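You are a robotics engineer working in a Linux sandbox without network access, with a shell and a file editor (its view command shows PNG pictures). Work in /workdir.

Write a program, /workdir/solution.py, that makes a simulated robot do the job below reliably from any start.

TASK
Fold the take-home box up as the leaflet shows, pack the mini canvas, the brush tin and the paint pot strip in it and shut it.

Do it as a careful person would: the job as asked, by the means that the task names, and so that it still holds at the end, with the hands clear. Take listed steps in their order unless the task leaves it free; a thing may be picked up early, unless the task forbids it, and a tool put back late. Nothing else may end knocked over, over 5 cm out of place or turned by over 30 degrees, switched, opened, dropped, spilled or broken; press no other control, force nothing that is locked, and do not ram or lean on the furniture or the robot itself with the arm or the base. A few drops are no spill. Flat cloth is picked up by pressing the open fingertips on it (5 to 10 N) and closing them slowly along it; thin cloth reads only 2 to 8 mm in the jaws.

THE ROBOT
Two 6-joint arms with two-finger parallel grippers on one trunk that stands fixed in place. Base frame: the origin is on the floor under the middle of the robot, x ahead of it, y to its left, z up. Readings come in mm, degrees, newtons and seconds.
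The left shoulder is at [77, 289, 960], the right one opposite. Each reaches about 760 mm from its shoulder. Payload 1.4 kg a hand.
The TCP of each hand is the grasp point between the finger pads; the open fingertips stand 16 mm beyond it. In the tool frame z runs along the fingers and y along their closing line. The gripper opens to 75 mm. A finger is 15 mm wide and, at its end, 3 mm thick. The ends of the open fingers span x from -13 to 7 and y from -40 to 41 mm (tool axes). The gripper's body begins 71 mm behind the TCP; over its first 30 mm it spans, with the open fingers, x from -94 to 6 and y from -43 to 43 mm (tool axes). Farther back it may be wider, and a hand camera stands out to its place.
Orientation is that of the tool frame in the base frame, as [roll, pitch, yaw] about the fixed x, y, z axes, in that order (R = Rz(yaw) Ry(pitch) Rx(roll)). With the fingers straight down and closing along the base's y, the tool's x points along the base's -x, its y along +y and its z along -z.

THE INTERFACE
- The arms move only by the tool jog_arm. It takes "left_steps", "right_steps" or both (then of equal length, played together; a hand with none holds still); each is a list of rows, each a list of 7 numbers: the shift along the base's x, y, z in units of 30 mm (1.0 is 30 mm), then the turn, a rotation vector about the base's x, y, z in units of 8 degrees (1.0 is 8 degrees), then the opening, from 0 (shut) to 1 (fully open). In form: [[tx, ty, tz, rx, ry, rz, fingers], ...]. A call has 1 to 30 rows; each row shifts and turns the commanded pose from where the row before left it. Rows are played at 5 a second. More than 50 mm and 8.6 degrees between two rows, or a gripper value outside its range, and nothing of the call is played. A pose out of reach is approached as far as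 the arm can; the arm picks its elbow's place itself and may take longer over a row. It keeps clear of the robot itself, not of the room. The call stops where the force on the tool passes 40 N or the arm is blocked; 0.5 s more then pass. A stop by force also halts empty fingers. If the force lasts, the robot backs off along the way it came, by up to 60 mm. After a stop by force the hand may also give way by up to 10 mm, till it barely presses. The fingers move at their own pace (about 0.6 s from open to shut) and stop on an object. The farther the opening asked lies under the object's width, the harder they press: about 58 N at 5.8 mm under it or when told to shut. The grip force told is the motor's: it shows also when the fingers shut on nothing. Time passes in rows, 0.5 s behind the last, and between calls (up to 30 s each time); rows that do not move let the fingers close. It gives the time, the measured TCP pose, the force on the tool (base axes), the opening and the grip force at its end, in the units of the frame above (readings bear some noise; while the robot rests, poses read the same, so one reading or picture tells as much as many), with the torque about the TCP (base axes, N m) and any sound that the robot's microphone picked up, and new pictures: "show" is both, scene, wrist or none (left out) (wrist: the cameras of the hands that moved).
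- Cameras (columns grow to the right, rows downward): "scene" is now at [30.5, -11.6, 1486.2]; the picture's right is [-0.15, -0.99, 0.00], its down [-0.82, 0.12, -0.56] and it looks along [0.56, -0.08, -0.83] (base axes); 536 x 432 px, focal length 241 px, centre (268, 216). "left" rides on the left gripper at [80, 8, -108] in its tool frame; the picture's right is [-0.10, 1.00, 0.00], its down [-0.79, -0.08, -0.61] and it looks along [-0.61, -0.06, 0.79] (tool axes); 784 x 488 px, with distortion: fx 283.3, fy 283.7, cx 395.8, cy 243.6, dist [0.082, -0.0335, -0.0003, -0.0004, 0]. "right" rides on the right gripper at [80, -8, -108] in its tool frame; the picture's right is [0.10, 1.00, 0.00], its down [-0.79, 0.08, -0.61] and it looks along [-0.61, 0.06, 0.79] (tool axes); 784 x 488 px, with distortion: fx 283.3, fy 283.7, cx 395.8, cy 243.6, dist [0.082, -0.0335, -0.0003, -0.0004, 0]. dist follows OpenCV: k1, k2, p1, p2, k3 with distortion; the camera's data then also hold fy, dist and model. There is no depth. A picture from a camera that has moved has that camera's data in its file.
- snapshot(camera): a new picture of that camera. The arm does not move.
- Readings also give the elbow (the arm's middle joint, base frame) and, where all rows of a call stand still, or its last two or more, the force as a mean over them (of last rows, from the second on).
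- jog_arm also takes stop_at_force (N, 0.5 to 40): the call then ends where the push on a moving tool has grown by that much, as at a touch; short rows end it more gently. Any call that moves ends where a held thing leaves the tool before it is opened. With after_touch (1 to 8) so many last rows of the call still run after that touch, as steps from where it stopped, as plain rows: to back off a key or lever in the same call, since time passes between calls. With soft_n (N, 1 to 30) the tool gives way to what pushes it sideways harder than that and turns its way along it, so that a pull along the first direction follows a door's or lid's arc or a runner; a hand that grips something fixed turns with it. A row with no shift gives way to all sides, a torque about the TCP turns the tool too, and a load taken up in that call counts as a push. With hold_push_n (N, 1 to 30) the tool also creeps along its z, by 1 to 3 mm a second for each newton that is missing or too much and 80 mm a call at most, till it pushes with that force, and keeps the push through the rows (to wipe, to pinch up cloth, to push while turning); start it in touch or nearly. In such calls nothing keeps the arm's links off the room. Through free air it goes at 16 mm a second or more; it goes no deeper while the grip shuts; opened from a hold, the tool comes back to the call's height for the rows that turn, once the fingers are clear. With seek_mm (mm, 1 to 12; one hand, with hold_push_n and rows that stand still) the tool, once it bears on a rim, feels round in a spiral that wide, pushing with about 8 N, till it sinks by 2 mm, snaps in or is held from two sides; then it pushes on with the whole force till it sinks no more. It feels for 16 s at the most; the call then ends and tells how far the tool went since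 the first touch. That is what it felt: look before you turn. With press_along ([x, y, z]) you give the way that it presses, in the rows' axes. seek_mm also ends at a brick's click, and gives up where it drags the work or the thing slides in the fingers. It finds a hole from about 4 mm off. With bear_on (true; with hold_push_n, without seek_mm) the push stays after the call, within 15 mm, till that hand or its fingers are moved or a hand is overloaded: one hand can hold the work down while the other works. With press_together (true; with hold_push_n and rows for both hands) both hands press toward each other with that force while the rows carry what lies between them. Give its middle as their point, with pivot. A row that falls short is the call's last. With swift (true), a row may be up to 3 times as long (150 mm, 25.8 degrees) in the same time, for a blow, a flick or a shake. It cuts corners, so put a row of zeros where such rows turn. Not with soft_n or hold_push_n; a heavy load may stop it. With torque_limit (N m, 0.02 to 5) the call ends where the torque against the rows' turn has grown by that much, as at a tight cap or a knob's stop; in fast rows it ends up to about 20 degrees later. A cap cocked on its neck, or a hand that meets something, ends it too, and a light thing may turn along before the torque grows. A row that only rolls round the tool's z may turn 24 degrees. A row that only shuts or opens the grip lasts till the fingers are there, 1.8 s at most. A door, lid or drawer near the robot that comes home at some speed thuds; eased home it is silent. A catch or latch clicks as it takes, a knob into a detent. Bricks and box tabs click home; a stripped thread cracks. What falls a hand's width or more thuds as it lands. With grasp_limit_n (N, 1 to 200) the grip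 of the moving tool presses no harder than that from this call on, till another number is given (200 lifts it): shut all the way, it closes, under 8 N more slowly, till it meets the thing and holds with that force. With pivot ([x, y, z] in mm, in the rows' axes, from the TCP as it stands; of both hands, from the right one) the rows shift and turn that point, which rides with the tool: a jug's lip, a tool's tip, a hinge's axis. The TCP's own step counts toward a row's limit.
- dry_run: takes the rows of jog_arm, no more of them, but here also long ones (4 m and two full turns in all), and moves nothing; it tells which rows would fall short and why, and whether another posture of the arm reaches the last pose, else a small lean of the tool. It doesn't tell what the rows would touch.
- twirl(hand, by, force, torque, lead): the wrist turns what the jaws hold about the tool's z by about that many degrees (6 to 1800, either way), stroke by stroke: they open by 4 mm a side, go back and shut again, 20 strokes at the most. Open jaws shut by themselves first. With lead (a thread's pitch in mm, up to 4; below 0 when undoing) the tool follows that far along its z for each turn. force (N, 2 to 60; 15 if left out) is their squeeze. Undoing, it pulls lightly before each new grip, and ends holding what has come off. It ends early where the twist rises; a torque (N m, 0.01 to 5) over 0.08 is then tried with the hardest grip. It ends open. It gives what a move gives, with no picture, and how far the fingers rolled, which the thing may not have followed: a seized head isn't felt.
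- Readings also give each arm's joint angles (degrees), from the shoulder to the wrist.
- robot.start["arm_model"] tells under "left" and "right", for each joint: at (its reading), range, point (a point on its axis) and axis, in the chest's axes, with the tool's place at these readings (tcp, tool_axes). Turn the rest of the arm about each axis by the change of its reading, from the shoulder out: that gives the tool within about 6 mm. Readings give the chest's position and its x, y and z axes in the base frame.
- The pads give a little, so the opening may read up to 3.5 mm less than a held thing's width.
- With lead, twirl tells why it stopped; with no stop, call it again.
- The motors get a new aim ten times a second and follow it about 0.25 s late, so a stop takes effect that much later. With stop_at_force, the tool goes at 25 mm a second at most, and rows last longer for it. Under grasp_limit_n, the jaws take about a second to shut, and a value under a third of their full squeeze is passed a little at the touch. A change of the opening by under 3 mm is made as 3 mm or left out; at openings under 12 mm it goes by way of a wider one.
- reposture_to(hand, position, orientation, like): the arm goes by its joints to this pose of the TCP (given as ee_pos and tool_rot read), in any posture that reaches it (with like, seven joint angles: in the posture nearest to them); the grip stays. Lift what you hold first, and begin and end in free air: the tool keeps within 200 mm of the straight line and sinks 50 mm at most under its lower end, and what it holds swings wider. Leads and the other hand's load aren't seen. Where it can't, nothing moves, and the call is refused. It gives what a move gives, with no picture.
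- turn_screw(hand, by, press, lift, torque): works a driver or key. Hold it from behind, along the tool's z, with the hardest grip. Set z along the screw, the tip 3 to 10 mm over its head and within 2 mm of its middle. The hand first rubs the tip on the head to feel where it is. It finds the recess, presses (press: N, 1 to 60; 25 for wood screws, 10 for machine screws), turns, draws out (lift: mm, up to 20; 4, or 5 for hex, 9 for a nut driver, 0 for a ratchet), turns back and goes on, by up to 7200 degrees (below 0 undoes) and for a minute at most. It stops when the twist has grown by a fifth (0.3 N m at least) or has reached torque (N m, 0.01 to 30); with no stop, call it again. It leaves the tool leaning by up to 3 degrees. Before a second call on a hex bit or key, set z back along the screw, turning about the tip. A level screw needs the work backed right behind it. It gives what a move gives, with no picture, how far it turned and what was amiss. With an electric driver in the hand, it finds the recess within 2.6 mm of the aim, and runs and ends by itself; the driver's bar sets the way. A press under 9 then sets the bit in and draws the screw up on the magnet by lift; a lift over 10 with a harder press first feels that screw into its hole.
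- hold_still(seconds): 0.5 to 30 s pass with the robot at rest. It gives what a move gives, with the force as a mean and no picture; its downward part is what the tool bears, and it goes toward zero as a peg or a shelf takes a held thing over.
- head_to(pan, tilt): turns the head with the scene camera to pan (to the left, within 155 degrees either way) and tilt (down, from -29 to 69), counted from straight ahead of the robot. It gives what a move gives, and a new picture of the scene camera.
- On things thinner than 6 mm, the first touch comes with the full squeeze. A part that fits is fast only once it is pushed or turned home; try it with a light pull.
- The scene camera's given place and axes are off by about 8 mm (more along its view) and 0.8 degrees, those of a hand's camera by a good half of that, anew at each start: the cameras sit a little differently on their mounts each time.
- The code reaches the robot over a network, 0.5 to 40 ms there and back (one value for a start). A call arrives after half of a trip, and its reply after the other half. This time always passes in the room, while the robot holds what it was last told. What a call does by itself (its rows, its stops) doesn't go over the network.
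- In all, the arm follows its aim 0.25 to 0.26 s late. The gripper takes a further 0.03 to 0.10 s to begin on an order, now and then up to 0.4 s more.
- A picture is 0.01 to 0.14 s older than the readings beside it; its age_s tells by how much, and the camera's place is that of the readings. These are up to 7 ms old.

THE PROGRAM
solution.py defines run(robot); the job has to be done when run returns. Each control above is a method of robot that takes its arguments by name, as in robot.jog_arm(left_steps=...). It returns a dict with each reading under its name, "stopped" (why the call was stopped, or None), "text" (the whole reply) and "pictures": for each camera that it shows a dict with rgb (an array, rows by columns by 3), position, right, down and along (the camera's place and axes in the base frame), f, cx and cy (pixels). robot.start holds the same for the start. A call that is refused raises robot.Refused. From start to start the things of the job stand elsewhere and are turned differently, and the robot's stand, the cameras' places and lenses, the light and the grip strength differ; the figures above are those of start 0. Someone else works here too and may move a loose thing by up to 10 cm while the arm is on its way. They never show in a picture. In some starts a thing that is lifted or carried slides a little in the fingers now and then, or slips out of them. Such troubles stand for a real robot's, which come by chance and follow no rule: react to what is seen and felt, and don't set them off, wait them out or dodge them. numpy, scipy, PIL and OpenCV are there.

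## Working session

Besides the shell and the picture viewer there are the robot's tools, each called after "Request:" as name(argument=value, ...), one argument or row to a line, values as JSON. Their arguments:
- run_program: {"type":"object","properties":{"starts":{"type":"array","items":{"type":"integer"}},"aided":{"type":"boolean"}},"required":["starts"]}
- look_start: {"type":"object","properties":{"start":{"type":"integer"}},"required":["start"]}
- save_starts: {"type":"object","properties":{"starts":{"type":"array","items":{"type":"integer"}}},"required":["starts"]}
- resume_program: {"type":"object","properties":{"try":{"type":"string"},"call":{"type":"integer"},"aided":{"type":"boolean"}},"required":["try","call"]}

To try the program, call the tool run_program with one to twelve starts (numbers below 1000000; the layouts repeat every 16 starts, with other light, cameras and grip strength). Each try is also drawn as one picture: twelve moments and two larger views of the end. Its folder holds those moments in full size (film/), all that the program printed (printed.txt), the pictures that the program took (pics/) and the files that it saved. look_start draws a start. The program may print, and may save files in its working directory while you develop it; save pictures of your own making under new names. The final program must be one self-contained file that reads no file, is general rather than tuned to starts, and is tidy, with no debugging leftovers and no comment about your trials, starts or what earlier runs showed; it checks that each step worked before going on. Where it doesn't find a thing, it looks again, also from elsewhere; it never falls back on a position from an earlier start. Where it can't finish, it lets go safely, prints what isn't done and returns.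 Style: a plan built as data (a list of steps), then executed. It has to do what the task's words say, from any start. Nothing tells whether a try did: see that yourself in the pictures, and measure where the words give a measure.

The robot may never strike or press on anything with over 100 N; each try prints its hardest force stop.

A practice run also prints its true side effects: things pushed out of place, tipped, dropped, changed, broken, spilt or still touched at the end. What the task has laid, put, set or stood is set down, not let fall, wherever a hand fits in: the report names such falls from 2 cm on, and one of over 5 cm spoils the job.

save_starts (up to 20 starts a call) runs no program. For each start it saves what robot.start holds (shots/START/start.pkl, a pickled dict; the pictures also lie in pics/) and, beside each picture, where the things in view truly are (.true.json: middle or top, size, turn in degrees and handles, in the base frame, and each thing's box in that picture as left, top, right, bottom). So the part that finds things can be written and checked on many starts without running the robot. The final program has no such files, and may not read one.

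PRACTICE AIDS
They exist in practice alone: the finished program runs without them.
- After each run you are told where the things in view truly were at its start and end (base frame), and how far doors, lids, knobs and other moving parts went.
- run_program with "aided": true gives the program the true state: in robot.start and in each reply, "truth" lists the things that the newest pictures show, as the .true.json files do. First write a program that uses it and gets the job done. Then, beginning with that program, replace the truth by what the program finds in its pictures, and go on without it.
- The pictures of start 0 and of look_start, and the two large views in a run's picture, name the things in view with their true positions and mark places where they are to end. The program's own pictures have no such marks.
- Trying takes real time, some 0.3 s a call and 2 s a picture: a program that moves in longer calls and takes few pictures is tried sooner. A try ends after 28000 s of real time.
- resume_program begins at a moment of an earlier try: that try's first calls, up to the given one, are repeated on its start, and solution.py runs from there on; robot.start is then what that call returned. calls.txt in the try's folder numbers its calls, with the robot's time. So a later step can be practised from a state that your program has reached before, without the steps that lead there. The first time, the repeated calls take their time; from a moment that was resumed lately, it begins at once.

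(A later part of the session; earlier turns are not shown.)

```bash
cd /workdir/src; wc -l *.py; cat job3.py
```

```text
   349 arm.py
    48 cam.py
    24 const.py
     6 cur.py
    80 devjob.py
     5 head.py
   512 job1.py
   412 job2.py
   161 job3.py
    71 kin.py
    18 lk.py
    26 load.py
   117 mock.py
    77 model.py
    31 plan.py
    19 plan0.py
    16 pz.py
     1 resume.py
   240 see.py
    13 sm.py
    63 spy.py
    13 st.py
    12 stops.py
    16 t1.py
    19 t2.py
    16 t3.py
    76 things.py
    10 tm.py
  2451 total

class Job(Folder):
    """Packs the tub and shuts its lid."""

    def present(self):
        self.free_hands()
        self.park('left')
        x, least = self.station(385, 370)
        self.place(x, PACK_Y, least)
        self.park('right')
        self.find_items(self.view('scene'), ITEMS)

    def packed(self, name):
        """Whether a thing lies in the tub, clear of where the wings and the flap will come."""
        x, y, yaw = self.items[name]
        corners = ((np.c_[footprint(name), np.zeros(4)] @ rot(Z, yaw).T + [x, y, TABLE] - self.box.t) @ self.box.R)[:, :2]
        return np.abs(corners[:, 0]).max() < 75 and -70 < corners[:, 1].min() and corners[:, 1].max() < 88

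    def pack(self, name):
        """Lays a thing in its slot; if neither hand can do it in one go, the left one brings it nearer first."""
        self.free_hands()
        x, y, _ = self.box.t + self.box.R @ [SLOTS[name], 14, 0]
        slot = [(x, y, self.box.place[2] + turn) for turn in (90, 270)]
        for _ in range(4):
            if any(self.carry(h, name, slot) for h in ('right', 'left')):
                return
            stage = np.array([max(self.near + 70, 330), self.box.place[1] + 175])
            self.shift(name, stage, stage[1] - 55, self.rig.arm['right'].kin.point[0][:2])
        raise Trouble(f'no hand gets the {name} into the box')

    def raise_lid(self):
        """Grips the flap and lifts the lid by it, which creases the back wall."""
        h, start = 'right', self.box.angle['back']

        def at(slant, back, opening=0, pull=0.0, short=0.0):
            Q, t = self.box.frames(back=back)['flap']
            tip = Q @ [0, 342 + short, CARD / 2] + t
            return self.pose(tip, rot(X, -0.08 * back) @ Q @ tool([-sin(slant), -cos(slant), 0], X), opening, [(tip, pull * Q[:, 1])])

        self.secure(1)
        aim, slant = self.easiest(h, lambda c: [at(c[1], a) for a in np.linspace(start, c[0], 5)], list(product((88, 80, 72), (25, 35, 15, 45))))
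        self.approach(h, at(slant, start, short=32), 30, clear=66, gap=0)
        self.rig.move({h: [at(slant, start, 30)]}, speed=8, settle=1)
        self.rig.move({h: [at(slant, start, g) for g in CLOSING if g < 30]}, grasp_limit_n=200)
        self.tell('grip', h)
        if self.holds(h, CARD) and self.rig.move({h: [at(slant, a, 0, min(2, a / 10)) for a in np.linspace(start, aim, 14)]}, speed=12, settle=1):
            self.tell('up', h, peek=True)
            self.rig.wait(3)
            self.rig.move({h: [at(slant, a) for a in np.linspace(aim, 38, 8)]}, speed=15)
            self.box.angle['back'] = 36
        self.let_go(h, 30, back=30)
        self.park(h)
        self.let_go('left')
        self.look('left', back=(0, 60), lid=(-8, 15), flap=(0, 90))

    def lid_pose(self, back, lid, push=0.0, brace=0.0, away=0.0, low=0.0):
        """One finger against the lid's outer face, or low by its hinge; the other comes to lie behind the back wall as the lid shuts."""
        total = back + lid
        Q, t = frames({'back': back, 'lid': lid})['lid']
        if total < 90 and not low:
            front = Q @ [0, 316, -2.5 - away] + t - 45 * Z
        else:
            front = Q @ [0, 158 + (1 - low) * np.interp(total, [90, 115, 140, 158, 180], [112, 106, 56, 52, 58]), -2.5 - away] + t
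        tilt = np.interp(total, [90, 140, 158, 180], [22, 38, 32.6, 12])
        rear = front + 75 * np.array([0, cos(tilt), -sin(tilt)])
        R = rot(X, -tilt) @ rot(Y, np.interp(total, [60, 130], [25, 0])) @ tool(-Z, X)
        return self.pose((front + rear) / 2, R, 75, [(front, push * Q[:, 2]), (rear, -brace * Y)])

    def fork(self, y, z, gap, inward=0.0, press=0.0):
        """The left fingers, leaning low and one over the other, with the upper tip at y and z."""
        upper, down = np.array([10, y, z]), -gap * np.array([0, cos(58), sin(58)])
        return self.pose(upper + down / 2, tool(lean(58, (0, 1)), X), gap, [(upper + down / 2, inward * Y), (upper, -press * Z)])

    def blade(self, askew, y, z, inward=0.0, press=0.0):
        """The shut left fingers, leaning so that the back of the inner one stands upright."""
        tip = np.array([10, y, z])
        return self.pose(tip, rot(Y, askew) @ tool(lean(24, (0, 1)), X), 0, [(tip + 10 * Z, inward * Y - press * Z)])

    def swing_lid(self):
        """The left fingers hold the tub by its front wall while the right hand pushes the back wall upright and the lid over."""
        self.approach('left', self.fork(-105, 64, 20), 20, clear=80, gap=0)
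        self.rig.move({'left': [self.fork(-84, 64, 20)]}, speed=6, settle=1)
        self.rig.move({'left': [self.fork(-84, 55, 20), self.fork(-84, 55, 20, 0, 11), self.fork(-83, 55, 20, 3.5, 11)]}, speed=5)
        self.tell('fork', 'left', peek=True)
        back, lid = self.box.angle['back'], self.box.angle['lid']
        low = float(lid > 20)
        behind = max(0, self.box.point('flap', [0, 361, 0])[1] - self.box.point('flap', [0, 316, 0])[1]) + 18
        p, R = self.lid_pose(back, lid, low=low)[:2]
        self.approach('right', (p + self.box.R @ Y * behind, R), 75, clear=self.box_height() + 10, gap=0)
        rising = [self.lid_pose(b, l, 3 * s, low=low) for s, b, l in np.linspace((0, back, lid), (1, 90, max(lid, 15)), 7)]
        tipping = [self.lid_pose(90, l, 3, low=low * (1 - s)) for s, l in np.linspace((0, max(lid, 15)), (1, max(lid, 40)), 5)[1:]]
        self.rig.move({'right': [pose for pose in rising + tipping for _ in range(2)]}, speed=10)
        self.tell('over', 'right', peek=True)
        for lid in (a for a in (50, 59, 67) if a > min(lid, 60)):
            self.rig.follow('right', [self.lid_pose(90, lid, 3)], 5, within=3, tries=3)
            self.tell(f'L{lid} x={self.rig.arm["right"].extra @ self.box.R}', 'right', peek=True)
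        self.box.angle.update(back=89, lid=65, bearN=90, bearF=90)

    def tuck_flap(self):
        """The left fingers sweep the flap's edge in over the front wall and stand inside that, so that it slides down them as the lid comes."""
        h, arm = 'left', self.rig.arm['left']
        at = partial(self.blade, self.easiest(h, lambda k: [self.blade(k, -130, 66), self.blade(k, -70, 46)], (0, 8, 16, 24)))
        self.rig.move({h: [self.fork(-84, 55, 20), self.fork(-88, 61, 20), self.fork(-122, 66, 20)]}, speed=10)
        for lid in (62, 57, None):
            self.rig.move({h: [at(-130, 66), at(-118, 63)]}, speed=12, settle=1)
            self.tell('ready', h, peek=True)
            self.rig.follow(h, [at(-98, 63, 1), at(-86, 63, 2.5), at(-73, 63, 4)], 7, speed=6, within=4, tries=3)
            self.tell(f'swept x={arm.extra @ self.box.R}', h, peek=True)
            self.rig.follow(h, [at(-74, 54, 4, 1), at(-75, 47, 4, 2.5)], 7, speed=5, within=4, tries=2)
            self.tell(f'down x={arm.extra @ self.box.R}', h, peek=True)
            _, y, z = (arm.tip() - self.box.t) @ self.box.R
            if y > -86 and z < 53 or y > -74 and z < 57:
                break
            self.rig.move({h: [at(-90, 64), at(-125, 66)]}, speed=8)
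            if lid is None:
                raise Trouble('the flap does not go in')
            self.rig.follow('right', [self.lid_pose(90, lid, 3)], 5, within=3, tries=3)
        for lid, push in ((73, 6), (78, 8), (82, 9.5)):
            self.rig.move({h: [at(-75, 47, 2.5)] * 4, 'right': [self.lid_pose(90, lid, push, -0.2 * push)] * 4}, speed=6)
            self.tell(f'L{lid}', 'right', peek=True)
        self.tell('left', h)
        self.rig.move({h: [at(-77, 47)] * 3 + [at(-84, 66), at(-110, 85)], 'right': [self.lid_pose(90, 83, 6, -1)]}, speed=6)
        self.tell('out', h, peek=True)
        self.box.angle.update(lid=85, flap=90, bearN=90, bearF=90)

    def press_lid(self):
        """The edges of the open left fingers press the lid level with the wall top, and give its creases time to settle."""
        h = 'left'

        def at(askew, y, z, press=0):
            return self.pose([0, y, z], rot(Y, askew) @ tool(lean(43, (0, 1)), -Y), 40, [(np.array([0, -80, 56]), -press * Z)])

        at = partial(at, self.easiest(h, lambda k: [at(k, -62, 95), at(k, -62, 56)], (0, 8, 16)))
        self.approach(h, at(-62, 95), 40, clear=95, gap=0, check=False)
        self.rig.move({h: [at(-62, 56, 2)] + [at(-62, 56, 8)] * 4}, speed=6)
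        self.tell('pressed', h, peek=True)
        if 'right' in self.busy:
            self.rig.move({'right': [self.lid_pose(90, 88), self.lid_pose(90, 88, away=70)]}, speed=10)
            self.park('right')
        self.rig.wait(4)
        self.rig.move({h: [at(-62, 58), at(-66, 90), self.fork(-130, 90, 30)]}, speed=12)
        self.busy.discard(h)
        self.box.angle.update(back=89, lid=90, flap=88)
        self.rig.wait(5)

    def shut_lid(self):
        """Brings the lid down with its wings inside the side walls and its flap behind the front wall, and presses it home."""
        self.free_hands()
        self.loose = dict(back=(25, 91), lid=(0, 92), flap=(20, 95))
        if self.lid_angle() < 160:
            self.swing_lid()
            self.ck('l')  # DEV
            self.tuck_flap()
        self.press_lid()
        self.look('left', back=(30, 91), lid=(0, 98))

    def lid_angle(self):
        return self.box.angle['back'] + self.box.angle['lid']

    def bent(self, **least):
        return all(self.box.angle[name] > angle for name, angle in least.items())
```

```bash
cd /workdir/src; cat plan0.py plan.py; cat devjob.py; cat b.sh; cat /tmp/body.py
```

```text
Step = namedtuple('Step', 'what action args done tries', defaults=((), None, 3))

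def perform(job, step):
    """Tries a step until its check passes."""
    trouble = 'it did not come out right'
    for _ in range(step.tries):
        if step.done and step.done(job):
            return
        try:
            step.action(job, *step.args)
            if not step.done:
                return
        except Trouble as reason:
            trouble = reason
            job.tell(f'TROUBLE {reason}')
            with suppress(Trouble):
                job.start_over()
    if not (step.done and step.done(job)):
        raise Trouble(trouble)

def bending(what, action, name, rest, least, tries):
    return Step(what, action, (name, rest), lambda job: job.bent(**{name: least}), tries)

PLAN = [
    Step('find the blank and the things to pack', Job.survey),
    Step('find the hands', Job.find_hands),
    Step('make room', Job.make_room, done=lambda job: not job.in_the_way(), tries=8),
    Step('lay the blank straight', Job.lay_straight),
    Step('calibrate the left hand', Job.calibrate, ('left',)),
    Step('calibrate the right hand', Job.calibrate, ('right',)),
    bending('fold the far side up', Job.crease, 'sideF', 75, 68, 7),
    bending('fold the near side up', Job.crease, 'sideN', 75, 68, 7),
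    bending('turn the near back ear in', Job.tuck, 'bearN', 95, 78, 4),
    bending('turn the far back ear in', Job.tuck, 'bearF', 95, 78, 4),
    bending('turn the far front ear in', Job.tuck, 'fearF', 84, 68, 4),
    bending('turn the near front ear in', Job.tuck, 'fearN', 82, 68, 4),
    Step('crease the wall top', Job.bend_top, done=lambda job: job.bent(top=27), tries=4),
    Step('fold the front wall up and roll it over the ears till the tabs click', Job.close_front, done=Job.fast, tries=3),
    bending('fold the flap in', Job.crease, 'flap', 70, 58, 7),
    bending('fold the far wing up', Job.crease, 'wingF', 80, 64, 7),
    bending('fold the far wing in', Job.fold_over, 'wingF', 95, 87, 3),
    bending('fold the near wing up', Job.crease, 'wingN', 80, 64, 7),
    bending('fold the near wing in', Job.fold_over, 'wingN', 95, 87, 3),
    bending('keep the near back ear in', Job.tuck, 'bearN', 96, 88, 2),
    bending('keep the far back ear in', Job.tuck, 'bearF', 96, 88, 2),
    Step('bring the tub within reach of both hands', Job.present),
    *(Step(f'pack the {name}', Job.pack, (name,), lambda job, name=name: job.packed(name), 5) for name in SLOTS),
    Step('fold the back wall up', Job.raise_lid, done=lambda job: job.bent(back=18)),
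    Step('shut the lid', Job.shut_lid, done=lambda job: job.lid_angle() > 174, tries=4),
]
def _tell(self, tag, h=None, fit=None, item=None, peek=False):
    spy = self.rig.robot
    if peek and spy.truth: spy.snapshot(camera=h)
    f = lambda v, k=0: ','.join(f'{x:.{k}f}' for x in np.atleast_1d(v))
    out = f'{spy.n} {tag}'
    if fit is not None:
        out += f' [{f(fit.hits)}|{f(100 * fit.share)}%]'
        if tag.endswith('aim'): out += f' {h[0]} {f(fit.moved[-6:], 1)}'
        elif 'take-home box' in spy.truth:
            b = spy.truth['take-home box']
            off = fit.box.place - [*b['centre'][:2], b['yaw'] % 360]
            if spy.__dict__.get('offset') is None or tag.startswith('table'): spy.offset = off
            bad = {k: (fit.box.angle[k], v) for k, v in spy.angles().items() if abs(fit.box.angle[k] - v) > 3.5}
            out += f' off={f(off - spy.offset, 1)} ' + ' '.join(f'{k}:{a:.0f}/{v:.0f}' for k, (a, v) in bad.items())
        else:
            out += f' {f(fit.box.place)} ' + ' '.join(f'{k}={a:.0f}' for k, a in fit.box.angle.items() if abs(a - spy.told.get(k, 0)) > 3)
            spy.told.update({k: a for k, a in fit.box.angle.items() if abs(a - spy.told.get(k, 0)) > 3})
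    elif h is not None:
        a, Rb, tb = self.rig.arm[h], self.box.R, self.box.t
        p, R = a.true(); pg, Rg = self.here(h)
        out += f" {h[0]} {f(Rb.T @ (p + R @ TIP - tb))} e={f(Rb.T @ (p - pg))}/{f(Rb.T @ rotvec(R @ Rg.T))} F={f(Rb.T @ a.force)} g={a.gap}/{self.rig.reply[h + '_finger_force']:.0f}"
    if item is not None:
        out += f' at {f(self.items[item])}'
        if item in spy.truth: out += f" true {f(spy.truth[item]['centre'])},{spy.truth[item]['yaw'] % 180:.0f}"
    print(out, spy.state())
Worker.tell = _tell
Worker.ck = lambda self, name: self.rig.robot.ckpt(name)

LOOKS = []
def _record():
    view, look, register = Worker.view, Worker.look, Worker.register
    def v(self, name, doubt=None):
        w = view(self, name, doubt)
        LOOKS.append(dict(kind='view', n=self.rig.robot.n, name=name, doubt=w.doubt[::3], cam=deepcopy(vars(w.cam)), prior=self.box and deepcopy(vars(self.box)), truth=self.rig.robot.angles(), tbox=self.rig.robot.truth.get('take-home box'), offset=self.rig.robot.__dict__.get('offset')))
        return w
    def l(self, *hands, **k):
        LOOKS.append(dict(kind='look', n=self.rig.robot.n, hands=hands, k=k))
        return look(self, *hands, **k)
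    v.__name__, l.__name__ = 'view', 'look'
    Worker.view, Worker.look = v, l
_record()

def dev(robot, steps):
    import contextlib, io, sys, time, re
    began = time.strftime('%X')
    text = io.StringIO()
    with contextlib.redirect_stdout(sys.stdout if 'MOCK' in globals() else text):
        spy, rig, st = begin(robot)
        job = spy.job = Job(rig)
        if st:
            vars(job).update(st['job'])
            job.box = Box(*st['job']['box']['place'], st['job']['box']['angle'])
        end, fails = 'END', []
        try:
            for step in steps:
                if isinstance(step, str):
                    spy.ckpt(step)
                    continue
                if not isinstance(step, Step):
                    step = Step(str(step[0]), step[0] if callable(step[0]) else getattr(Job, step[0]), step[1:], None, 1)
                if step in PLAN and PLAN.index(step) > 2: spy.ckpt(str(PLAN.index(step)))
                print(f'== {step.what[:40]} t={getattr(spy, "time", 0) if "time" in vars(spy) else 0:.0f}')
                now = vars(spy).get('time', 0)
                if 'SKIP' in globals() and SKIP(step, now, job):
                    print('skipped'); continue
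                try:
                    perform(job, step)
                except Trouble as e:
                    if not re.search(globals().get('GO_ON', 'xxx'), step.what): raise
                    print(f'FAILED but going on: {e}'); fails.append(step.what[:22])
                if 'AFTER' in globals(): AFTER(step)
        except Exception as e:
            traceback.print_exc(file=sys.stdout)
            end = f'FAILED {step.what}: {e!r}'[:150]
        end += f' {fails} t={vars(spy).get("time", 0):.0f}'
        print(end)
        spy.save()
        if 'MOCK' not in globals(): pickle.dump(LOOKS, open('looks.pkl', 'wb'))
    open('log.txt', 'w').write(text.getvalue() + f"real {began} - {time.strftime('%X')}\n")
    print(end)
#!/bin/bash
# b.sh "RUN:start:CK ..."|-  < run-body ; S="layouts for the mock"
cd /workdir/src; cat > cur.py
if [ "$1" = "-" ]; then echo > resume.py; else python3 - $1 <<'P'
import sys,glob,base64,zlib,pickle
out=[]
for spec in sys.argv[1:]:
    r=spec.split(':'); d=glob.glob(f'/workdir/runs/{int(r[0]):03d}_start{r[1]}')[0]
    b=open(f'{d}/ck_{r[2]}.pkl','rb').read()
    out.append(base64.b64encode(zlib.compress(b)).decode())
    print(d.split('/')[-1],'call',pickle.loads(b)['n'])
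open('resume.py','w').write('RESUME = %r\n'%out)
P
fi
cat head.py kin.py cam.py model.py see.py things.py arm.py const.py job1.py job2.py job3.py plan0.py plan.py spy.py devjob.py resume.py cur.py > ../solution.py; python3 -m py_compile ../solution.py
OMP_NUM_THREADS=1 OPENBLAS_NUM_THREADS=1 python3 mock.py $S 2>&1 | tail -${TAIL:-25} | cut -c1-200
CAP = 1900
def give_up(job):
    job.loose = dict(back=(25, 91), lid=(0, 92), flap=(20, 95))
    job.start_over()
def run(robot):
    dev(robot, PLAN if 'MOCK' in globals() else [('swing_lid',), (give_up,), ('shut_lid',)])
```

```bash
cd /workdir/src; cat const.py job1.py
```

```text
WORK_Y, WORK_YAW = -160.0, 182.0
# Where the hands look at the flat blank from: place in its frame, outward tilt, roll.
SIGHTINGS = {
    'right': [((20, 100, 100), 10, 0), ((60, 0, 90), 25, 70), ((20, 30, 90), 15, -70), ((60, 160, 90), -10, 0)],
    'left': [((30, -20, 110), 0, -30), ((20, -70, 100), 15, -90), ((60, -70, 90), 5, 30), ((70, -130, 90), 0, -30)],
}

HEAD_TURNS = ((-20, 52), (0, 60), (-35, 48), (-12, 56))
PACK_Y = -90.0
# Panels that are creased against the table: a point on the hinge, way out from it, width, and places along it for the fingers.
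FLAPS = {
    'sideN': ((86.4, 0), (1, 0), 53.3, (0, -55, 55)), 'sideF': ((-86.4, 0), (-1, 0), 53.3, (0, 55)),
    'wingN': ((82.5, 240), (1, 0), 43.5, (0, 30)), 'wingF': ((-82.5, 240), (-1, 0), 43.5, (0, -25)),
    'flap': ((0, 316), (0, 1), 45.0, (0,)),
}
# Where the box lies for that: its best x, its least x, and how far it keeps in from the table's edge.
STATIONS = {'sideF': (390, 362, 62), 'sideN': (408, 390, 114), 'flap': (388, 350, 62), 'wingF': (392, 368, 62), 'wingN': (408, 388, 114)}
PRESS = 20.0
# Where the things go in the box (x in its frame).
SLOTS = {'brush tin': 13.0, 'mini canvas': -39.0, 'paint pot strip': 53.0}
# Ways to grip a thing, the plainest first: askew to it, pitched along it, rolled, the hand's way round.
GRIPS = sorted(product((0, 15, -15, 30, -30, 45, -45), (0, 8, -8, 15, -15, 22, -22, 30, -30, 37, -37), (0, 8, -8), (0, 180)),
               key=lambda g: 0.7 * abs(g[0]) + abs(g[1]) + 2 * abs(g[2]))
CLOSING = (60, 50, 40, 30, 22, 15, 8, 0, 0, 0, 0)
def sin(deg):
    return np.sin(np.radians(deg))

def cos(deg):
    return np.cos(np.radians(deg))

def lean(deg, toward):
    """The fingers' direction when they are tilted from straight down so as to point that way."""
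    return sin(deg) * unit([*toward, 0]) - cos(deg) * Z

def waypoint(tip, R, opening=None, pushes=(), twist=(0, 0, 0)):
    """A waypoint from the place between the fingertips and the (point, force) pairs that the hand is to exert."""
    p = np.array(tip, float) - R @ TIP
    force = sum((np.array(f, float) for _, f in pushes), np.zeros(3))
    moment = sum((np.cross(at - p, f) for at, f in pushes), np.array(twist, float))
    return p, R, opening, np.r_[force, moment]

class Worker:
    """Keeps track of the box and brings the hands to it."""

    def __init__(self, rig):
        self.rig = rig
        self.box = None
        self.busy, self.held, self.loose = set(), None, {}
        self.head_error = np.zeros(6)
        self.items, self.views = {}, {}
        self.near = self.back = self.end = None

    def pose(self, *args, **more):
        """A waypoint given in the box's frame."""
        p, R, opening, wrench = waypoint(*args, **more)
        Q = self.box.R
        return self.box.t + Q @ p, Q @ R, opening, np.r_[Q @ wrench[:3], Q @ wrench[3:]]

    def here(self, h):
        arm = self.rig.arm[h]
        return arm.true(arm.goal, 0 * arm.goal)

    def easiest(self, h, plan, choices):
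        """The first of the choices whose waypoints the arm reaches with room to spare."""
        slacks = []
        for choice in choices:
            way = plan(choice)
            p, R = way[0][:2]
            slacks.append(self.rig.arm[h].slack([(np.r_[p[:2], max(p[2], TABLE + 95)], R)] + way[::max(1, len(way) // 4)] + way[-1:]))
            if slacks[-1] > 6:
                break
        if max(slacks) < 3: print('   tight', h, np.argmax(slacks), round(max(slacks)))  # DEV
        return choices[int(np.argmax(slacks))]

    def rise(self, *hands, height=110):
        """Lifts hands straight up; one that is stretched out too far for that goes the rest of the way by its shoulder."""
        for h in hands:
            arm, (p, R) = self.rig.arm[h], self.here(h)
            if p[2] < TABLE + height + 10:
                ups = [(np.r_[p[:2], z], Q) for z in np.linspace(TABLE + height + 16, p[2], 4)[:3] for Q in (R, tool(-Z, R[:, 0]))]
                up = next((up for up in ups if arm.slack([between((p, R), up, s) for s in (0.25, 0.5, 0.75, 1)], arm.goal) > 2), None)
                if up is not None:
                    self.rig.move({h: [up]})
                path = [arm.goal]
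                while arm.true(path[-1])[0][2] < TABLE + height + 10:
                    path.append(path[-1] - [0, 2.5, 0, 0, 0, 0])
                if path[1:]:
                    self.rig.play({h: [(q, arm.opening, np.zeros(6)) for q in path[1:]]})

    def send(self, goals, within=25):
        """Takes hands up from the work and through the air to these poses."""
        goals = {h: g for h, g in goals.items() if np.linalg.norm(self.here(h)[0] - g[0]) > within}
        if goals:
            self.rise(*goals, height=max(110, self.box_height() + 15))
            self.rig.swing(goals)
            self.busy -= set(goals)

    def box_height(self):
        return 0 if self.box is None else max(self.box.point(n, [0, y, 0])[2] for n, y in (('flap', 361), ('flap', 316), ('inner', -203), ('top', -148)))

    def park(self, *hands):
        self.send({h: (np.array([290.0, 400 if h == 'left' else -440, 930]), DOWN, 75) for h in hands})

    def watch(self, *hands):
        goals = {}
        for h in hands:
            x, y = self.box.place[:2]
            p = np.array([min(x - 80, 380), max(y + 230, 40), 960] if h == 'left' else [min(x - 50, 410), y - 70, 975])
            p[2] = max(p[2], TABLE + self.box_height() + 50)
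            turns = [tool(lean(k, (0, -1) if h == 'left' else (1, 1)), -X) for k in (0, 8, 16, 24)]
            goals[h] = (p, self.easiest(h, lambda R: [(p, R)], turns), 75)
        self.send(goals)

    def leaning(self, h, at):
        """Fingers down, but pointing outward as far as the distance from the arm's base asks."""
        out = at[:2] - self.rig.arm[h].kin.point[0][:2]
        return tool(lean(np.interp(np.linalg.norm(out), [180, 270, 410, 560, 650], [-25, 0, 0, 27, 50]), out), [*-out, 0])

    def view(self, name, doubt=None):
        cam = self.rig.picture(name)
        if name == 'scene':
            cam.nudge(self.head_error)
            for arm in self.rig.arm.values():
                arm.hide(cam)
        doubt = doubt or ((0.02, 0.2) if name == 'scene' else (1.2, 4.0) if name in self.busy else (0.8, 3.0))
        self.views[name] = View(cam, np.array([450, -100, TABLE]) if self.box is None else self.box.t, doubt)
        return self.views[name]

    def track(self, views, loose, span):
        """Fits the box to some pictures; loose gives the ranges of the hinges that may have moved."""
        box, loose = Box(*self.box.place, self.box.angle), dict(loose)
        known = ~on_panels([n for name in loose for n in carried(name)])
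        box.place += search_place(box, views, known, span, span / 3.5)
        fit = Fit(box, views)
        fit.refine((6, 4), known)
        for chain in (('front', 'inner'), ('back', 'lid')):
            if set(chain) <= set(loose):
                box.angle.update(search_angles(box, views, {name: loose[name] for name in chain}, 7.5))
                loose.update({name: (box.angle[name] - 10, box.angle[name] + 10) for name in chain})
        for name in HINGES:
            if name in loose:
                fit.loosen(name, *loose[name])
        fit.refine((4, 3))
        for name in HINGES:
            if name not in ('top', 'back') and name not in self.fast() and (loose or self.bent_ones()) and fit.unexplained(name):
                self.tell(f'unexplained {name} {box.angle[name]:.0f}')
                fit.loosen(name, *((0, 102) if name in FLAPS else (max(-10, box.angle[name] - 25), min(102, box.angle[name] + 20))))
                fit.refine((3,))
        fit.refine((2,))
        box.angle.update(self.fast())
        return fit

    def fast(self):
        """The hinges that the tabs hold, once these have clicked."""
        return dict.fromkeys(('front', 'top', 'inner', 'sideN', 'sideF', 'fearN', 'fearF'), 89.5) if self.rig.clicks >= 2 else {}

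    def look(self, *hands, **loose):
        """Finds the box afresh with the head's camera and the hands'; a free hand looks from where it is and from above."""
        self.box.angle.update(self.fast())
        close = [self.view(h) for h in hands if loose and h not in self.busy and self.rig.arm[h].tip()[2] < TABLE + 125]
        for attempt in range(3):
            self.watch(*[h for h in hands if h not in self.busy])
            views = [self.view(name) for name in (*hands, 'scene')] + close
            for span in (30, 120):
                fit = self.track(deepcopy(views), loose, span)
                if fit.hits.sum() > 70 and np.average(fit.share, weights=fit.hits / (fit.share + 0.01) + 1) > 0.6 - 0.05 * attempt:
                    self.box, self.loose = fit.box, {}
                    for k, h in enumerate(hands):
                        if fit.share[k] > 0.6 and h not in self.busy:
                            self.rig.arm[h].learn(fit.views[k].cam, fit.camera_spread(k))
                    self.tell('look', fit=fit)
                    return
                self.tell(f'poor {span}', fit=fit)
            hands, close, loose = HANDS, [], {**self.bent_ones(), **loose}
        raise Trouble('the box is not to be seen')

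    def glance(self, h, **loose):
        """Takes in a slide of the box with a hand staying where it is; gives the angle of the hinge that may have moved."""
        fit = self.track([self.view(h, (0.5, 1.0)), self.view('scene', (0.1, 2.0))], loose, 30)
        self.tell('glance', fit=fit)
        if fit.hits[0] < 30 or fit.share[0] < 0.5:
            raise Trouble('the box is not where it was')
        self.box.place = fit.box.place
        self.box.angle.update({name: fit.box.angle[name] for name in loose})
        return next((fit.box.angle[name] for name in loose), None)

    def bent_ones(self):
        return {name: (a - 25, min(a + 20, 135 if name == 'inner' else 102)) for name, a in self.box.angle.items() if a > 8 and name != 'top' and name not in self.fast()}

    def register(self, h, view, rough=False):
        """Learns where a hand truly is from its picture of the box; tells whether the picture showed the box as expected."""
        fits = []
        for height in (0, -25, 25, -45) if rough else (0,):
            box, trial = Box(*self.box.place, self.box.angle), deepcopy(view)
            if rough:
                trial.cam.nudge(np.r_[0, 0, 0, height * Z])
                *shift, turn = search_place(box, [trial], True, 60, 12)
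                arm = trial.cam.pivot - box.t
                trial.cam.nudge(np.r_[0, 0, -turn, rot(Z, -turn) @ (arm - [*shift, 0]) - arm])
            fits.append(Fit(box, [trial], (0.1, 0.1, 0.03)))
            fits[-1].refine((20, 14, 10, 6, 4, 3, 2) if rough else (8, 6, 4, 3, 2))
            if fits[-1].share[0] > 0.8:
                break
        fit = max(fits, key=lambda fit: fit.share[0])
        good = fit.hits[0] > 20 and fit.share[0] > 0.55
        self.tell('aim' if good else 'poor aim', h=h, fit=fit)
        if good:
            self.rig.arm[h].learn(fit.views[0].cam, fit.camera_spread(0))
        return good or fit.hits[0] < 20 * fit.share[0]

    def approach(self, h, goal, opening=75, clear=70, gap=8, check=True):
        """Brings a hand to rest just over a waypoint, after a look from on high that the box is still there."""
        p, R = goal[:2]
        clear += max(0, max(-(part @ R[2]).min() for part in hand_parts(opening)) - 16)
        arm = self.rig.arm[h]
        here, inward = arm.true(), unit((arm.kin.point[0] - p) * [1, 1, 0])
        if np.linalg.norm(here[0] - p) > 60 or np.linalg.norm(rotvec(R @ here[1].T)) > 35:
            self.rise(h, height=clear)
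            overs = [np.r_[p[:2], max(p[2] + gap, TABLE + clear + 16)] + k * inward for k in range(0, 30, 4)]
            self.rig.swing({h: (next((over for over in overs if arm.slack([(over, R)]) > 1), overs[0]), R, opening)})
        if check and not self.register(h, self.view(h, (1.0, 3.0))):
            self.confirm()
        self.busy.add(h)
        self.rig.go(h, p + gap * Z, R, opening, settle=3)

    def confirm(self):
        """Makes sure with the head's camera that nobody has moved the box."""
        fit = self.track([self.view('scene')], {}, 30)
        if fit.hits[0] > 30 and (fit.share[0] < 0.45 or np.linalg.norm(fit.box.t - self.box.t) > 7):
            raise Trouble('the box has moved')

    def holds(self, h, width):
        """Whether the fingers have shut on something of about this width."""
        return max(0.8, 0.6 * width - 2) < self.rig.arm[h].gap < 1.15 * width + 4

    def lift_off(self, h):
        self.rise(h, height=72)
        self.busy.discard(h)

    def let_go(self, h, opening=44, back=0):
        """Takes the push off a hand, opens it and lifts it clear."""
        p, R = self.here(h)
        opening = min(75, max(opening, self.rig.arm[h].opening))
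        self.rig.move({h: [(p, R)] + [(p, R, opening)] * 4 + [(p - back * R[:, 2], R)]}, grasp_limit_n=200)
        self.lift_off(h)

    def free_hands(self):
        for h in sorted(self.busy, reverse=True):
            self.let_go(h, self.rig.arm[h].gap + 15 if self.rig.arm[h].gap > 0.8 else 0)

    def start_over(self):
        """Frees both hands after some trouble and looks how things stand."""
        self.free_hands()
        self.park('left')
        if self.box is not None:
            self.look('right', **{**self.bent_ones(), **self.loose})

    def survey(self):
        """Finds the blank, the things to pack and the free part of the table."""
        self.park(*HANDS)
        for pan, tilt in HEAD_TURNS:
            view = self.view('scene', (0.5, 10.0))
            box = find_blank(view)
            if box is not None:
                fit = Fit(box, [view])
                fit.refine((12, 8, 5, 3, 3))
                if fit.share[0] > 0.6:
                    break
            self.rig.take(self.rig.robot.head_to(pan=pan, tilt=tilt))
        else:
            raise Trouble('no flat blank is to be seen')
        self.box, self.head_error = box, self.head_error + fit.moved[-6:]
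        self.find_items(view, ITEMS)
        self.near, self.back, self.end = find_table(view, box, self.items)
        self.tell(f'table {self.near} {self.back} {self.end}', fit=fit)

    def find_items(self, view, names):
        for name in names:
            place = find_item(view, name)
            for p in ([330, 150, 990], [420, 300, 960], [330, 0, 990]):
                if place is None:
                    self.send({'left': (np.array(p, float), tool(lean(12, (1, -0.5)), -X), 75)})
                    place = find_item(self.view('left'), name)
            if place is None:
                raise Trouble(f'the {name} is not to be seen')
            self.items[name] = place

    def find_fingers(self, h):
        """Learns where a hand's camera sits from where the open fingertips show in its pictures."""
        arm, cam = self.rig.arm[h], self.rig.picture(h)
        cam.rgb = arm.backdrop = np.maximum(arm.backdrop, cam.rgb)
        mount = find_tips(cam, *arm.true(), arm.gap)
        self.tell(f'mount {mount} was {arm.mount_t}')
        if mount is not None and np.linalg.norm(mount - arm.mount_t) < 28:
            arm.mount_t = mount

    def find_hands(self):
        """Gives each arm's model a first sighting of the blank."""
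        self.watch(*HANDS)
        for h in HANDS:
            self.find_fingers(h)
            if not self.register(h, self.view(h, (4.0, 12.0)), rough=True) or not self.rig.arm[h].seen:
                raise Trouble(f'the {h} hand does not see the blank')

    def calibrate(self, h):
        """Looks at the flat blank from several postures, to learn the arm's errors."""
        arm = self.rig.arm[h]
        self.park('left' if h == 'right' else 'right')
        for k, (at, tilt, roll) in enumerate(SIGHTINGS[h]):
            p = self.box.t + self.box.R @ at
            R = self.easiest(h, lambda R: [(p, R)], [rot(np.cross(self.leaning(h, p)[:, 0], -Z), -t) @ self.leaning(h, p) @ rot(Z, roll) for t in (tilt, 0, 10)])
            self.rise(h)
            self.rig.swing({h: (p, R, 75)})
            view = self.view(h, (2.5, 8.0))
            self.register(h, view, rough=k < 2)
            arm.backdrop = np.maximum(arm.backdrop, view.cam.rgb)
        self.find_fingers(h)
        arm.refit()
        arm.refit()

    def touch_down(self, ways):
        """Presses fingertips on something whose height is known, and takes in how far each arm's model is off in height."""
        for _ in range(3):
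            self.rig.move({h: way + way[-1:] * 2 for h, way in ways.items()}, speed=5)
            errors = {h: (way[-1][0] + way[-1][1] @ TIP - self.rig.arm[h].tip())[2] for h, way in ways.items()}
            if max(errors.values()) < 4:
                break
            self.tell(f'sunk {np.round(list(errors.values()))}')
            for h, error in errors.items():
                self.rig.arm[h].fix[5] += np.clip(error, 0, 12)
            ways = {h: way[-1:] for h, way in ways.items()}

    def shove(self, paths, opening, press, turning=True, check=True):
        """Presses fingertips on something flat and slides it; paths: hand -> points for its tips."""
        ways = {}
        for h, path in paths.items():
            farthest = max(path, key=lambda p: np.linalg.norm((p - self.rig.arm[h].kin.point[0])[:2]))
            turns = [self.leaning(h, p if turning else farthest) for p in path]
            pulls = [0.45 * unit(b - a + 1e-6) - Z for a, b in zip(path, path[1:])]
            ways[h] = [waypoint(path[0], turns[0], None, [(path[0], -press * k * Z)]) for k in (0, 1)]
            ways[h] += [waypoint(p, R, None, [(p, press * f)]) for p, R, f in zip(path, turns, pulls[:1] + pulls)]
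            self.approach(h, ways[h][0], opening, check=check)
        self.touch_down({h: way[:2] for h, way in ways.items()})
        self.rig.move({h: way[2:] for h, way in ways.items()}, speed=12)
        ends = {h: way[-1] for h, way in ways.items()}
        for _ in range(3):
            lags = {h: (paths[h][-1] - self.rig.arm[h].tip()) * [1, 1, 0] for h in paths}
            if max(np.linalg.norm(lag) for lag in lags.values()) < 5:
                break
            self.tell(f'lag {np.round(list(lags.values()))[:, :2].ravel()}')
            ends = {h: (p + np.clip(lags[h], -15, 15), *rest) for h, (p, *rest) in ends.items()}
            self.rig.move({h: [end] * 2 for h, end in ends.items()}, speed=8)
        self.rig.move({h: [waypoint(self.rig.arm[h].tip(), end[1])] for h, end in ends.items()}, speed=12)
        self.rise(*paths, height=70)
        self.busy -= set(paths)

    def lies_at(self, x, y, least, spare=0):
        """Whether the box lies straight, and no farther off than x nor nearer than the least."""
        return least - spare < self.box.place[0] < x + 12 + spare and (np.abs(self.box.place[1:] - [y, WORK_YAW]) < [16 + spare, 7.5 + spare / 3]).all()

    def station(self, best=400, least=380, margin=100):
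        """How far off the box is to lie (on the table, clear of what stands behind, else at the best x), and how near it may."""
        x = max(self.near + margin, min(best, self.back - 172))
        return x, min(x - 11, max(least, self.near + margin - 11))

    def front_place(self):
        """Where the box is to lie while its front is folded: the farther off, the more to the left."""
        x, least = self.station(385, 368, 62)
        return x, WORK_Y + 22 + 0.8 * max(0, x - 385), least

    def panel_place(self, name):
        """Where the box is to lie while a panel is creased, so that the right arm is neither cramped nor stretched out."""
        x, least = self.station(*STATIONS[name])
        if name.startswith('side'):
            return x, WORK_Y - 2.5 * max(0, self.station(*STATIONS['sideF'])[0] - 395), least
        return x, min(self.front_place()[1], x - 600 if name == 'wingN' else 0), least

    def place(self, x, y, least):
        """Slides the box to a place: with both hands if it has to turn as well, else with the right alone."""
        for _ in range(4):
            if self.lies_at(x, y, least):
                return
            self.free_hands()
            self.park('left')
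            start, goal = self.box.place, np.array([x, y, WORK_YAW])
            front = np.array([15, -150 if self.box.angle['front'] < 10 else -35, CARD])
            if abs(start[2] - WORK_YAW) >= 6 and np.linalg.norm((self.box.t + self.box.R @ front - self.rig.arm['left'].kin.point[0])[:2]) < 620:
                boxes = [Box(*p) for p in np.linspace(start, goal, int(max(np.abs(goal - start) / [10, 10, 2])) + 2)]
                self.shove({h: [b.t + b.R @ at for b in boxes] for h, at in (('right', [0, 160, CARD]), ('left', front))}, 0, 8)
                self.park('left')
            else:
                goal[2] = start[2]
                self.shove({'right': [b.t + b.R @ [0, 20, CARD] for b in (self.box, Box(*goal))]}, 75, 10, turning=False)
            self.box.place = goal
            self.look('right')
        if not self.lies_at(x, y, least, 8):
            raise Trouble('the box does not slide to its place')

    def lay_straight(self):
        self.place(*self.panel_place('sideF'))
        fit = Fit(self.box, [self.view('scene', (0.3, 4.0))])
        fit.refine((4, 3, 2))
        self.head_error = self.head_error + fit.moved[-6:]

class Handler(Worker):
    """Moves the things that are to be packed."""

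    def in_tub(self, place):
        return self.box.angle['front'] > 70 and np.abs((np.r_[place[:2], TABLE] - self.box.t) @ self.box.R).max() < 86

    def grasp(self, name, place, grip, opening=None, raised=0.0, press=0.0):
        """A waypoint with the fingers on either side of a thing."""
        skew, pitch, roll, flip = grip
        R = rot(Z, place[2] + skew + flip) @ rot(Y, pitch) @ rot(X, roll) @ DOWN
        height = CARD * self.in_tub(place) + 5.5 + 5 * abs(sin(pitch)) + ITEMS[name][1] / 2 * abs(sin(roll))
        tip = np.r_[place[:2], TABLE + height + raised] + (11 - height) * np.r_[R[:2, 2], 0]
        return waypoint(tip, R, opening, [(tip, -press * Z)])

    def span(self, name, place, grip):
        """How wide the fingers open for a grip."""
        return ITEMS[name][1] / cos(grip[0]) + 18 * abs(sin(grip[0])) / cos(grip[0]) + (10 if self.in_tub(place) else 22)

    def can_grasp(self, h, name, place, grip):
        """Whether a hand reaches a thing so, without meeting the tub's walls."""
        way, opening = [self.grasp(name, place, grip, raised=z) for z in (70, 0)], self.span(name, place, grip)
        points = (np.vstack([finger_points(opening) + TIP, HAND_HULL]) @ way[1][1].T + way[1][0] - self.box.t) @ self.box.R
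        walls = np.abs(points[points[:, 2] < 56, :2] - [0, 3]).max(1) - (87 if self.in_tub(place) else 97)
        clear = (walls < 0).all() if self.in_tub(place) else (walls > 0).all() or self.box.angle['front'] < 70
        return opening <= 75 and clear and self.rig.arm[h].slack(way) > 3

    def find_grip(self, h, name, goals):
        """A grip for a thing and the first of the goals that it can be carried to with that grip, or None."""
        start, fits = tuple(self.items[name]), cache(lambda place, grip: self.can_grasp(h, name, place, grip))
        for goal, grip in product(goals, GRIPS):
            if fits(start, grip) and fits(tuple(goal), (0, *grip[1:])):
                ends = self.grasp(name, start, grip, raised=68), self.grasp(name, goal, (0, *grip[1:]), raised=68)
                if self.rig.arm[h].slack([between(*ends, s) for s in np.linspace(0, 1, 7)]) > 2:
                    return grip, goal
        return None

    def sight(self, h, name, place, grip):
        """Finds a thing with a hand's camera, near where it is thought to be, or else anywhere."""
        p, R = self.grasp(name, place, grip, raised=70)[:2]
        self.send({h: (p, R, 75)}, within=0)
        found = find_item(self.view(h), name, place, 45 if self.in_tub(place) else 130, CARD * self.in_tub(place))
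        self.tell(f'sight {name} {None if found is None else found - place}')
        if found is None:
            self.park(*HANDS)
            self.find_items(self.view('scene'), [name])
        else:
            along = rot(Z, place[2])[:, 0]
            vague = abs(grip[1]) > 15 and len(self.rig.arm[h].seen) < 5
            found -= vague * np.clip((found - place) @ along, -50, 50) * 0.8 * along
            self.items[name] = found + [0, 0, 180 * np.round((place[2] - found[2]) / 180)]
        return found is not None and (np.abs(self.items[name] - place) < [20, 20, 10]).all()

    def carry(self, h, name, goals):
        """Picks a thing up and sets it down at the first of the goals that the hand can do; tells whether there was one."""
        for _ in range(4):
            found = self.find_grip(h, name, goals)
            if found is None:
                return False
            self.park(*set(HANDS) - {h})
            if any(self.in_tub(place) for place in (self.items[name], found[1])):
                self.look(h)
            if self.sight(h, name, self.items[name], found[0]):
                break
        else:
            raise Trouble(f'the {name} is not where it seems')
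        (grip, goal), start = found, self.items[name]
        held, opening, over = (0, *grip[1:]), self.span(name, start, grip), 68 if self.in_tub(goal) else 26
        self.tell(f'carry {h} {grip} to {np.round(goal)}', item=name)
        self.busy.add(h)
        self.rig.move({h: [self.grasp(name, start, grip, opening, z) for z in (60, 22)]}, settle=1)
        self.rig.move({h: [self.grasp(name, start, grip)]}, speed=8, settle=1)
        self.rig.move({h: [self.grasp(name, start, grip, 0)] * 10}, grasp_limit_n=25)
        self.tell('grip', h)
        way = [self.grasp(name, start, grip, raised=over), self.grasp(name, goal, held, raised=over)]
        went = self.holds(h, ITEMS[name][1]) and self.rig.move({h: way[:1]}, speed=12) and self.rig.move({h: way[1:]}, speed=20, settle=1)
        if went and self.holds(h, ITEMS[name][1]):
            self.rig.move({h: [self.grasp(name, goal, held, raised=6)]}, speed=10, settle=1)
            self.rig.move({h: [self.grasp(name, goal, held, press=2)] * 3}, speed=4)
            self.tell('down', h)
            self.items[name], grip = np.array(goal, float), held
        self.let_go(h, self.rig.arm[h].gap + 8)
        self.sight(h, name, self.items[name], grip)
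        self.tell('left it', item=name)
        return True

    def shift(self, name, wish, least_y, facing=None):
        """The left hand takes a thing to a free place near the wished one, if need be pointing it at something."""
        start, base = self.items[name], self.rig.arm['left'].kin.point[0][:2]
        yaw = start[2] if facing is None else np.degrees(np.arctan2(*(wish - facing)[::-1]))
        if np.linalg.norm(start[:2] - base) > 585 or not self.carry('left', name, self.free_spots(name, wish, least_y, yaw)):
            self.drag(name, 80 * unit(base - start[:2]))

    def drag(self, name, by):
        """Slides a thing that lies too far out for a grip, with fingertips on its top."""
        top = np.r_[self.items[name][:2], TABLE + ITEMS[name][2] + 2]
        h = min(HANDS, key=lambda h: np.linalg.norm(top - self.rig.arm[h].kin.point[0]))
        self.park(*HANDS)
        self.approach(h, waypoint(top, self.leaning(h, top)), gap=55, check=False)
        found = find_item(self.view(h), name, self.items[name], 40)
        if found is not None:
            out = unit((top - self.rig.arm[h].kin.point[0])[:2])
            off = found[:2] - top[:2]
            top[:2] += off - 0.6 * (off @ out) * out
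        self.shove({h: [top, top + np.r_[by, 0]]}, 14, 6, check=False)
        self.park(h)
        self.find_items(self.view('scene'), [name])

    def free_spots(self, name, wish, least_y, yaw):
        """Places for a thing on the free part of the table and clear of the other things, the nearest to the wish first."""
        spots = np.mgrid[self.near + 40:self.back - 60:10, least_y:max(self.end - 40, least_y + 90):10].reshape(2, -1).T
        reach = np.linalg.norm(spots - self.rig.arm['left'].kin.point[0][:2], axis=1)
        found = []
        for turn in (0, 25, -25, 50, -50, 90):
            corners = spots[:, None] + outline(name, (0, 0, yaw + turn))
            out = np.maximum([self.near + 22, least_y] - corners, corners - [self.back - 45, self.end - 22]).max((1, 2))
            tight = np.max([30 - apart(corners, outline(other, self.items[other])) for other in set(self.items) - {name}], 0)
            cost = np.linalg.norm(spots - wish, axis=1) + abs(turn) + 2 * np.maximum(0, abs(reach - 350) - 100) + 25 * np.maximum(0, np.maximum(out, tight))
            for _ in range(4):
                k = cost.argmin()
                found += [(cost[k], *spots[k], yaw + turn + flip) for flip in (0, 180)]
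                cost[np.linalg.norm(spots - spots[k], axis=1) < 35] = np.inf
        found.sort()
        return [spot for cost, *spot in found if cost < found[0][0] + 200]

    def in_the_way(self):
        reach = {name: outline(name, place)[:, 1].min() for name, place in self.items.items()}
        return sorted((name for name in reach if reach[name] < self.front_place()[1] + 255), key=lambda name: -self.items[name][1])

    def make_room(self):
        """Takes the things that lie where the front is to be folded farther to the left."""
        for name in self.in_the_way():
            self.shift(name, self.items[name][:2], self.front_place()[1] + 268)
```

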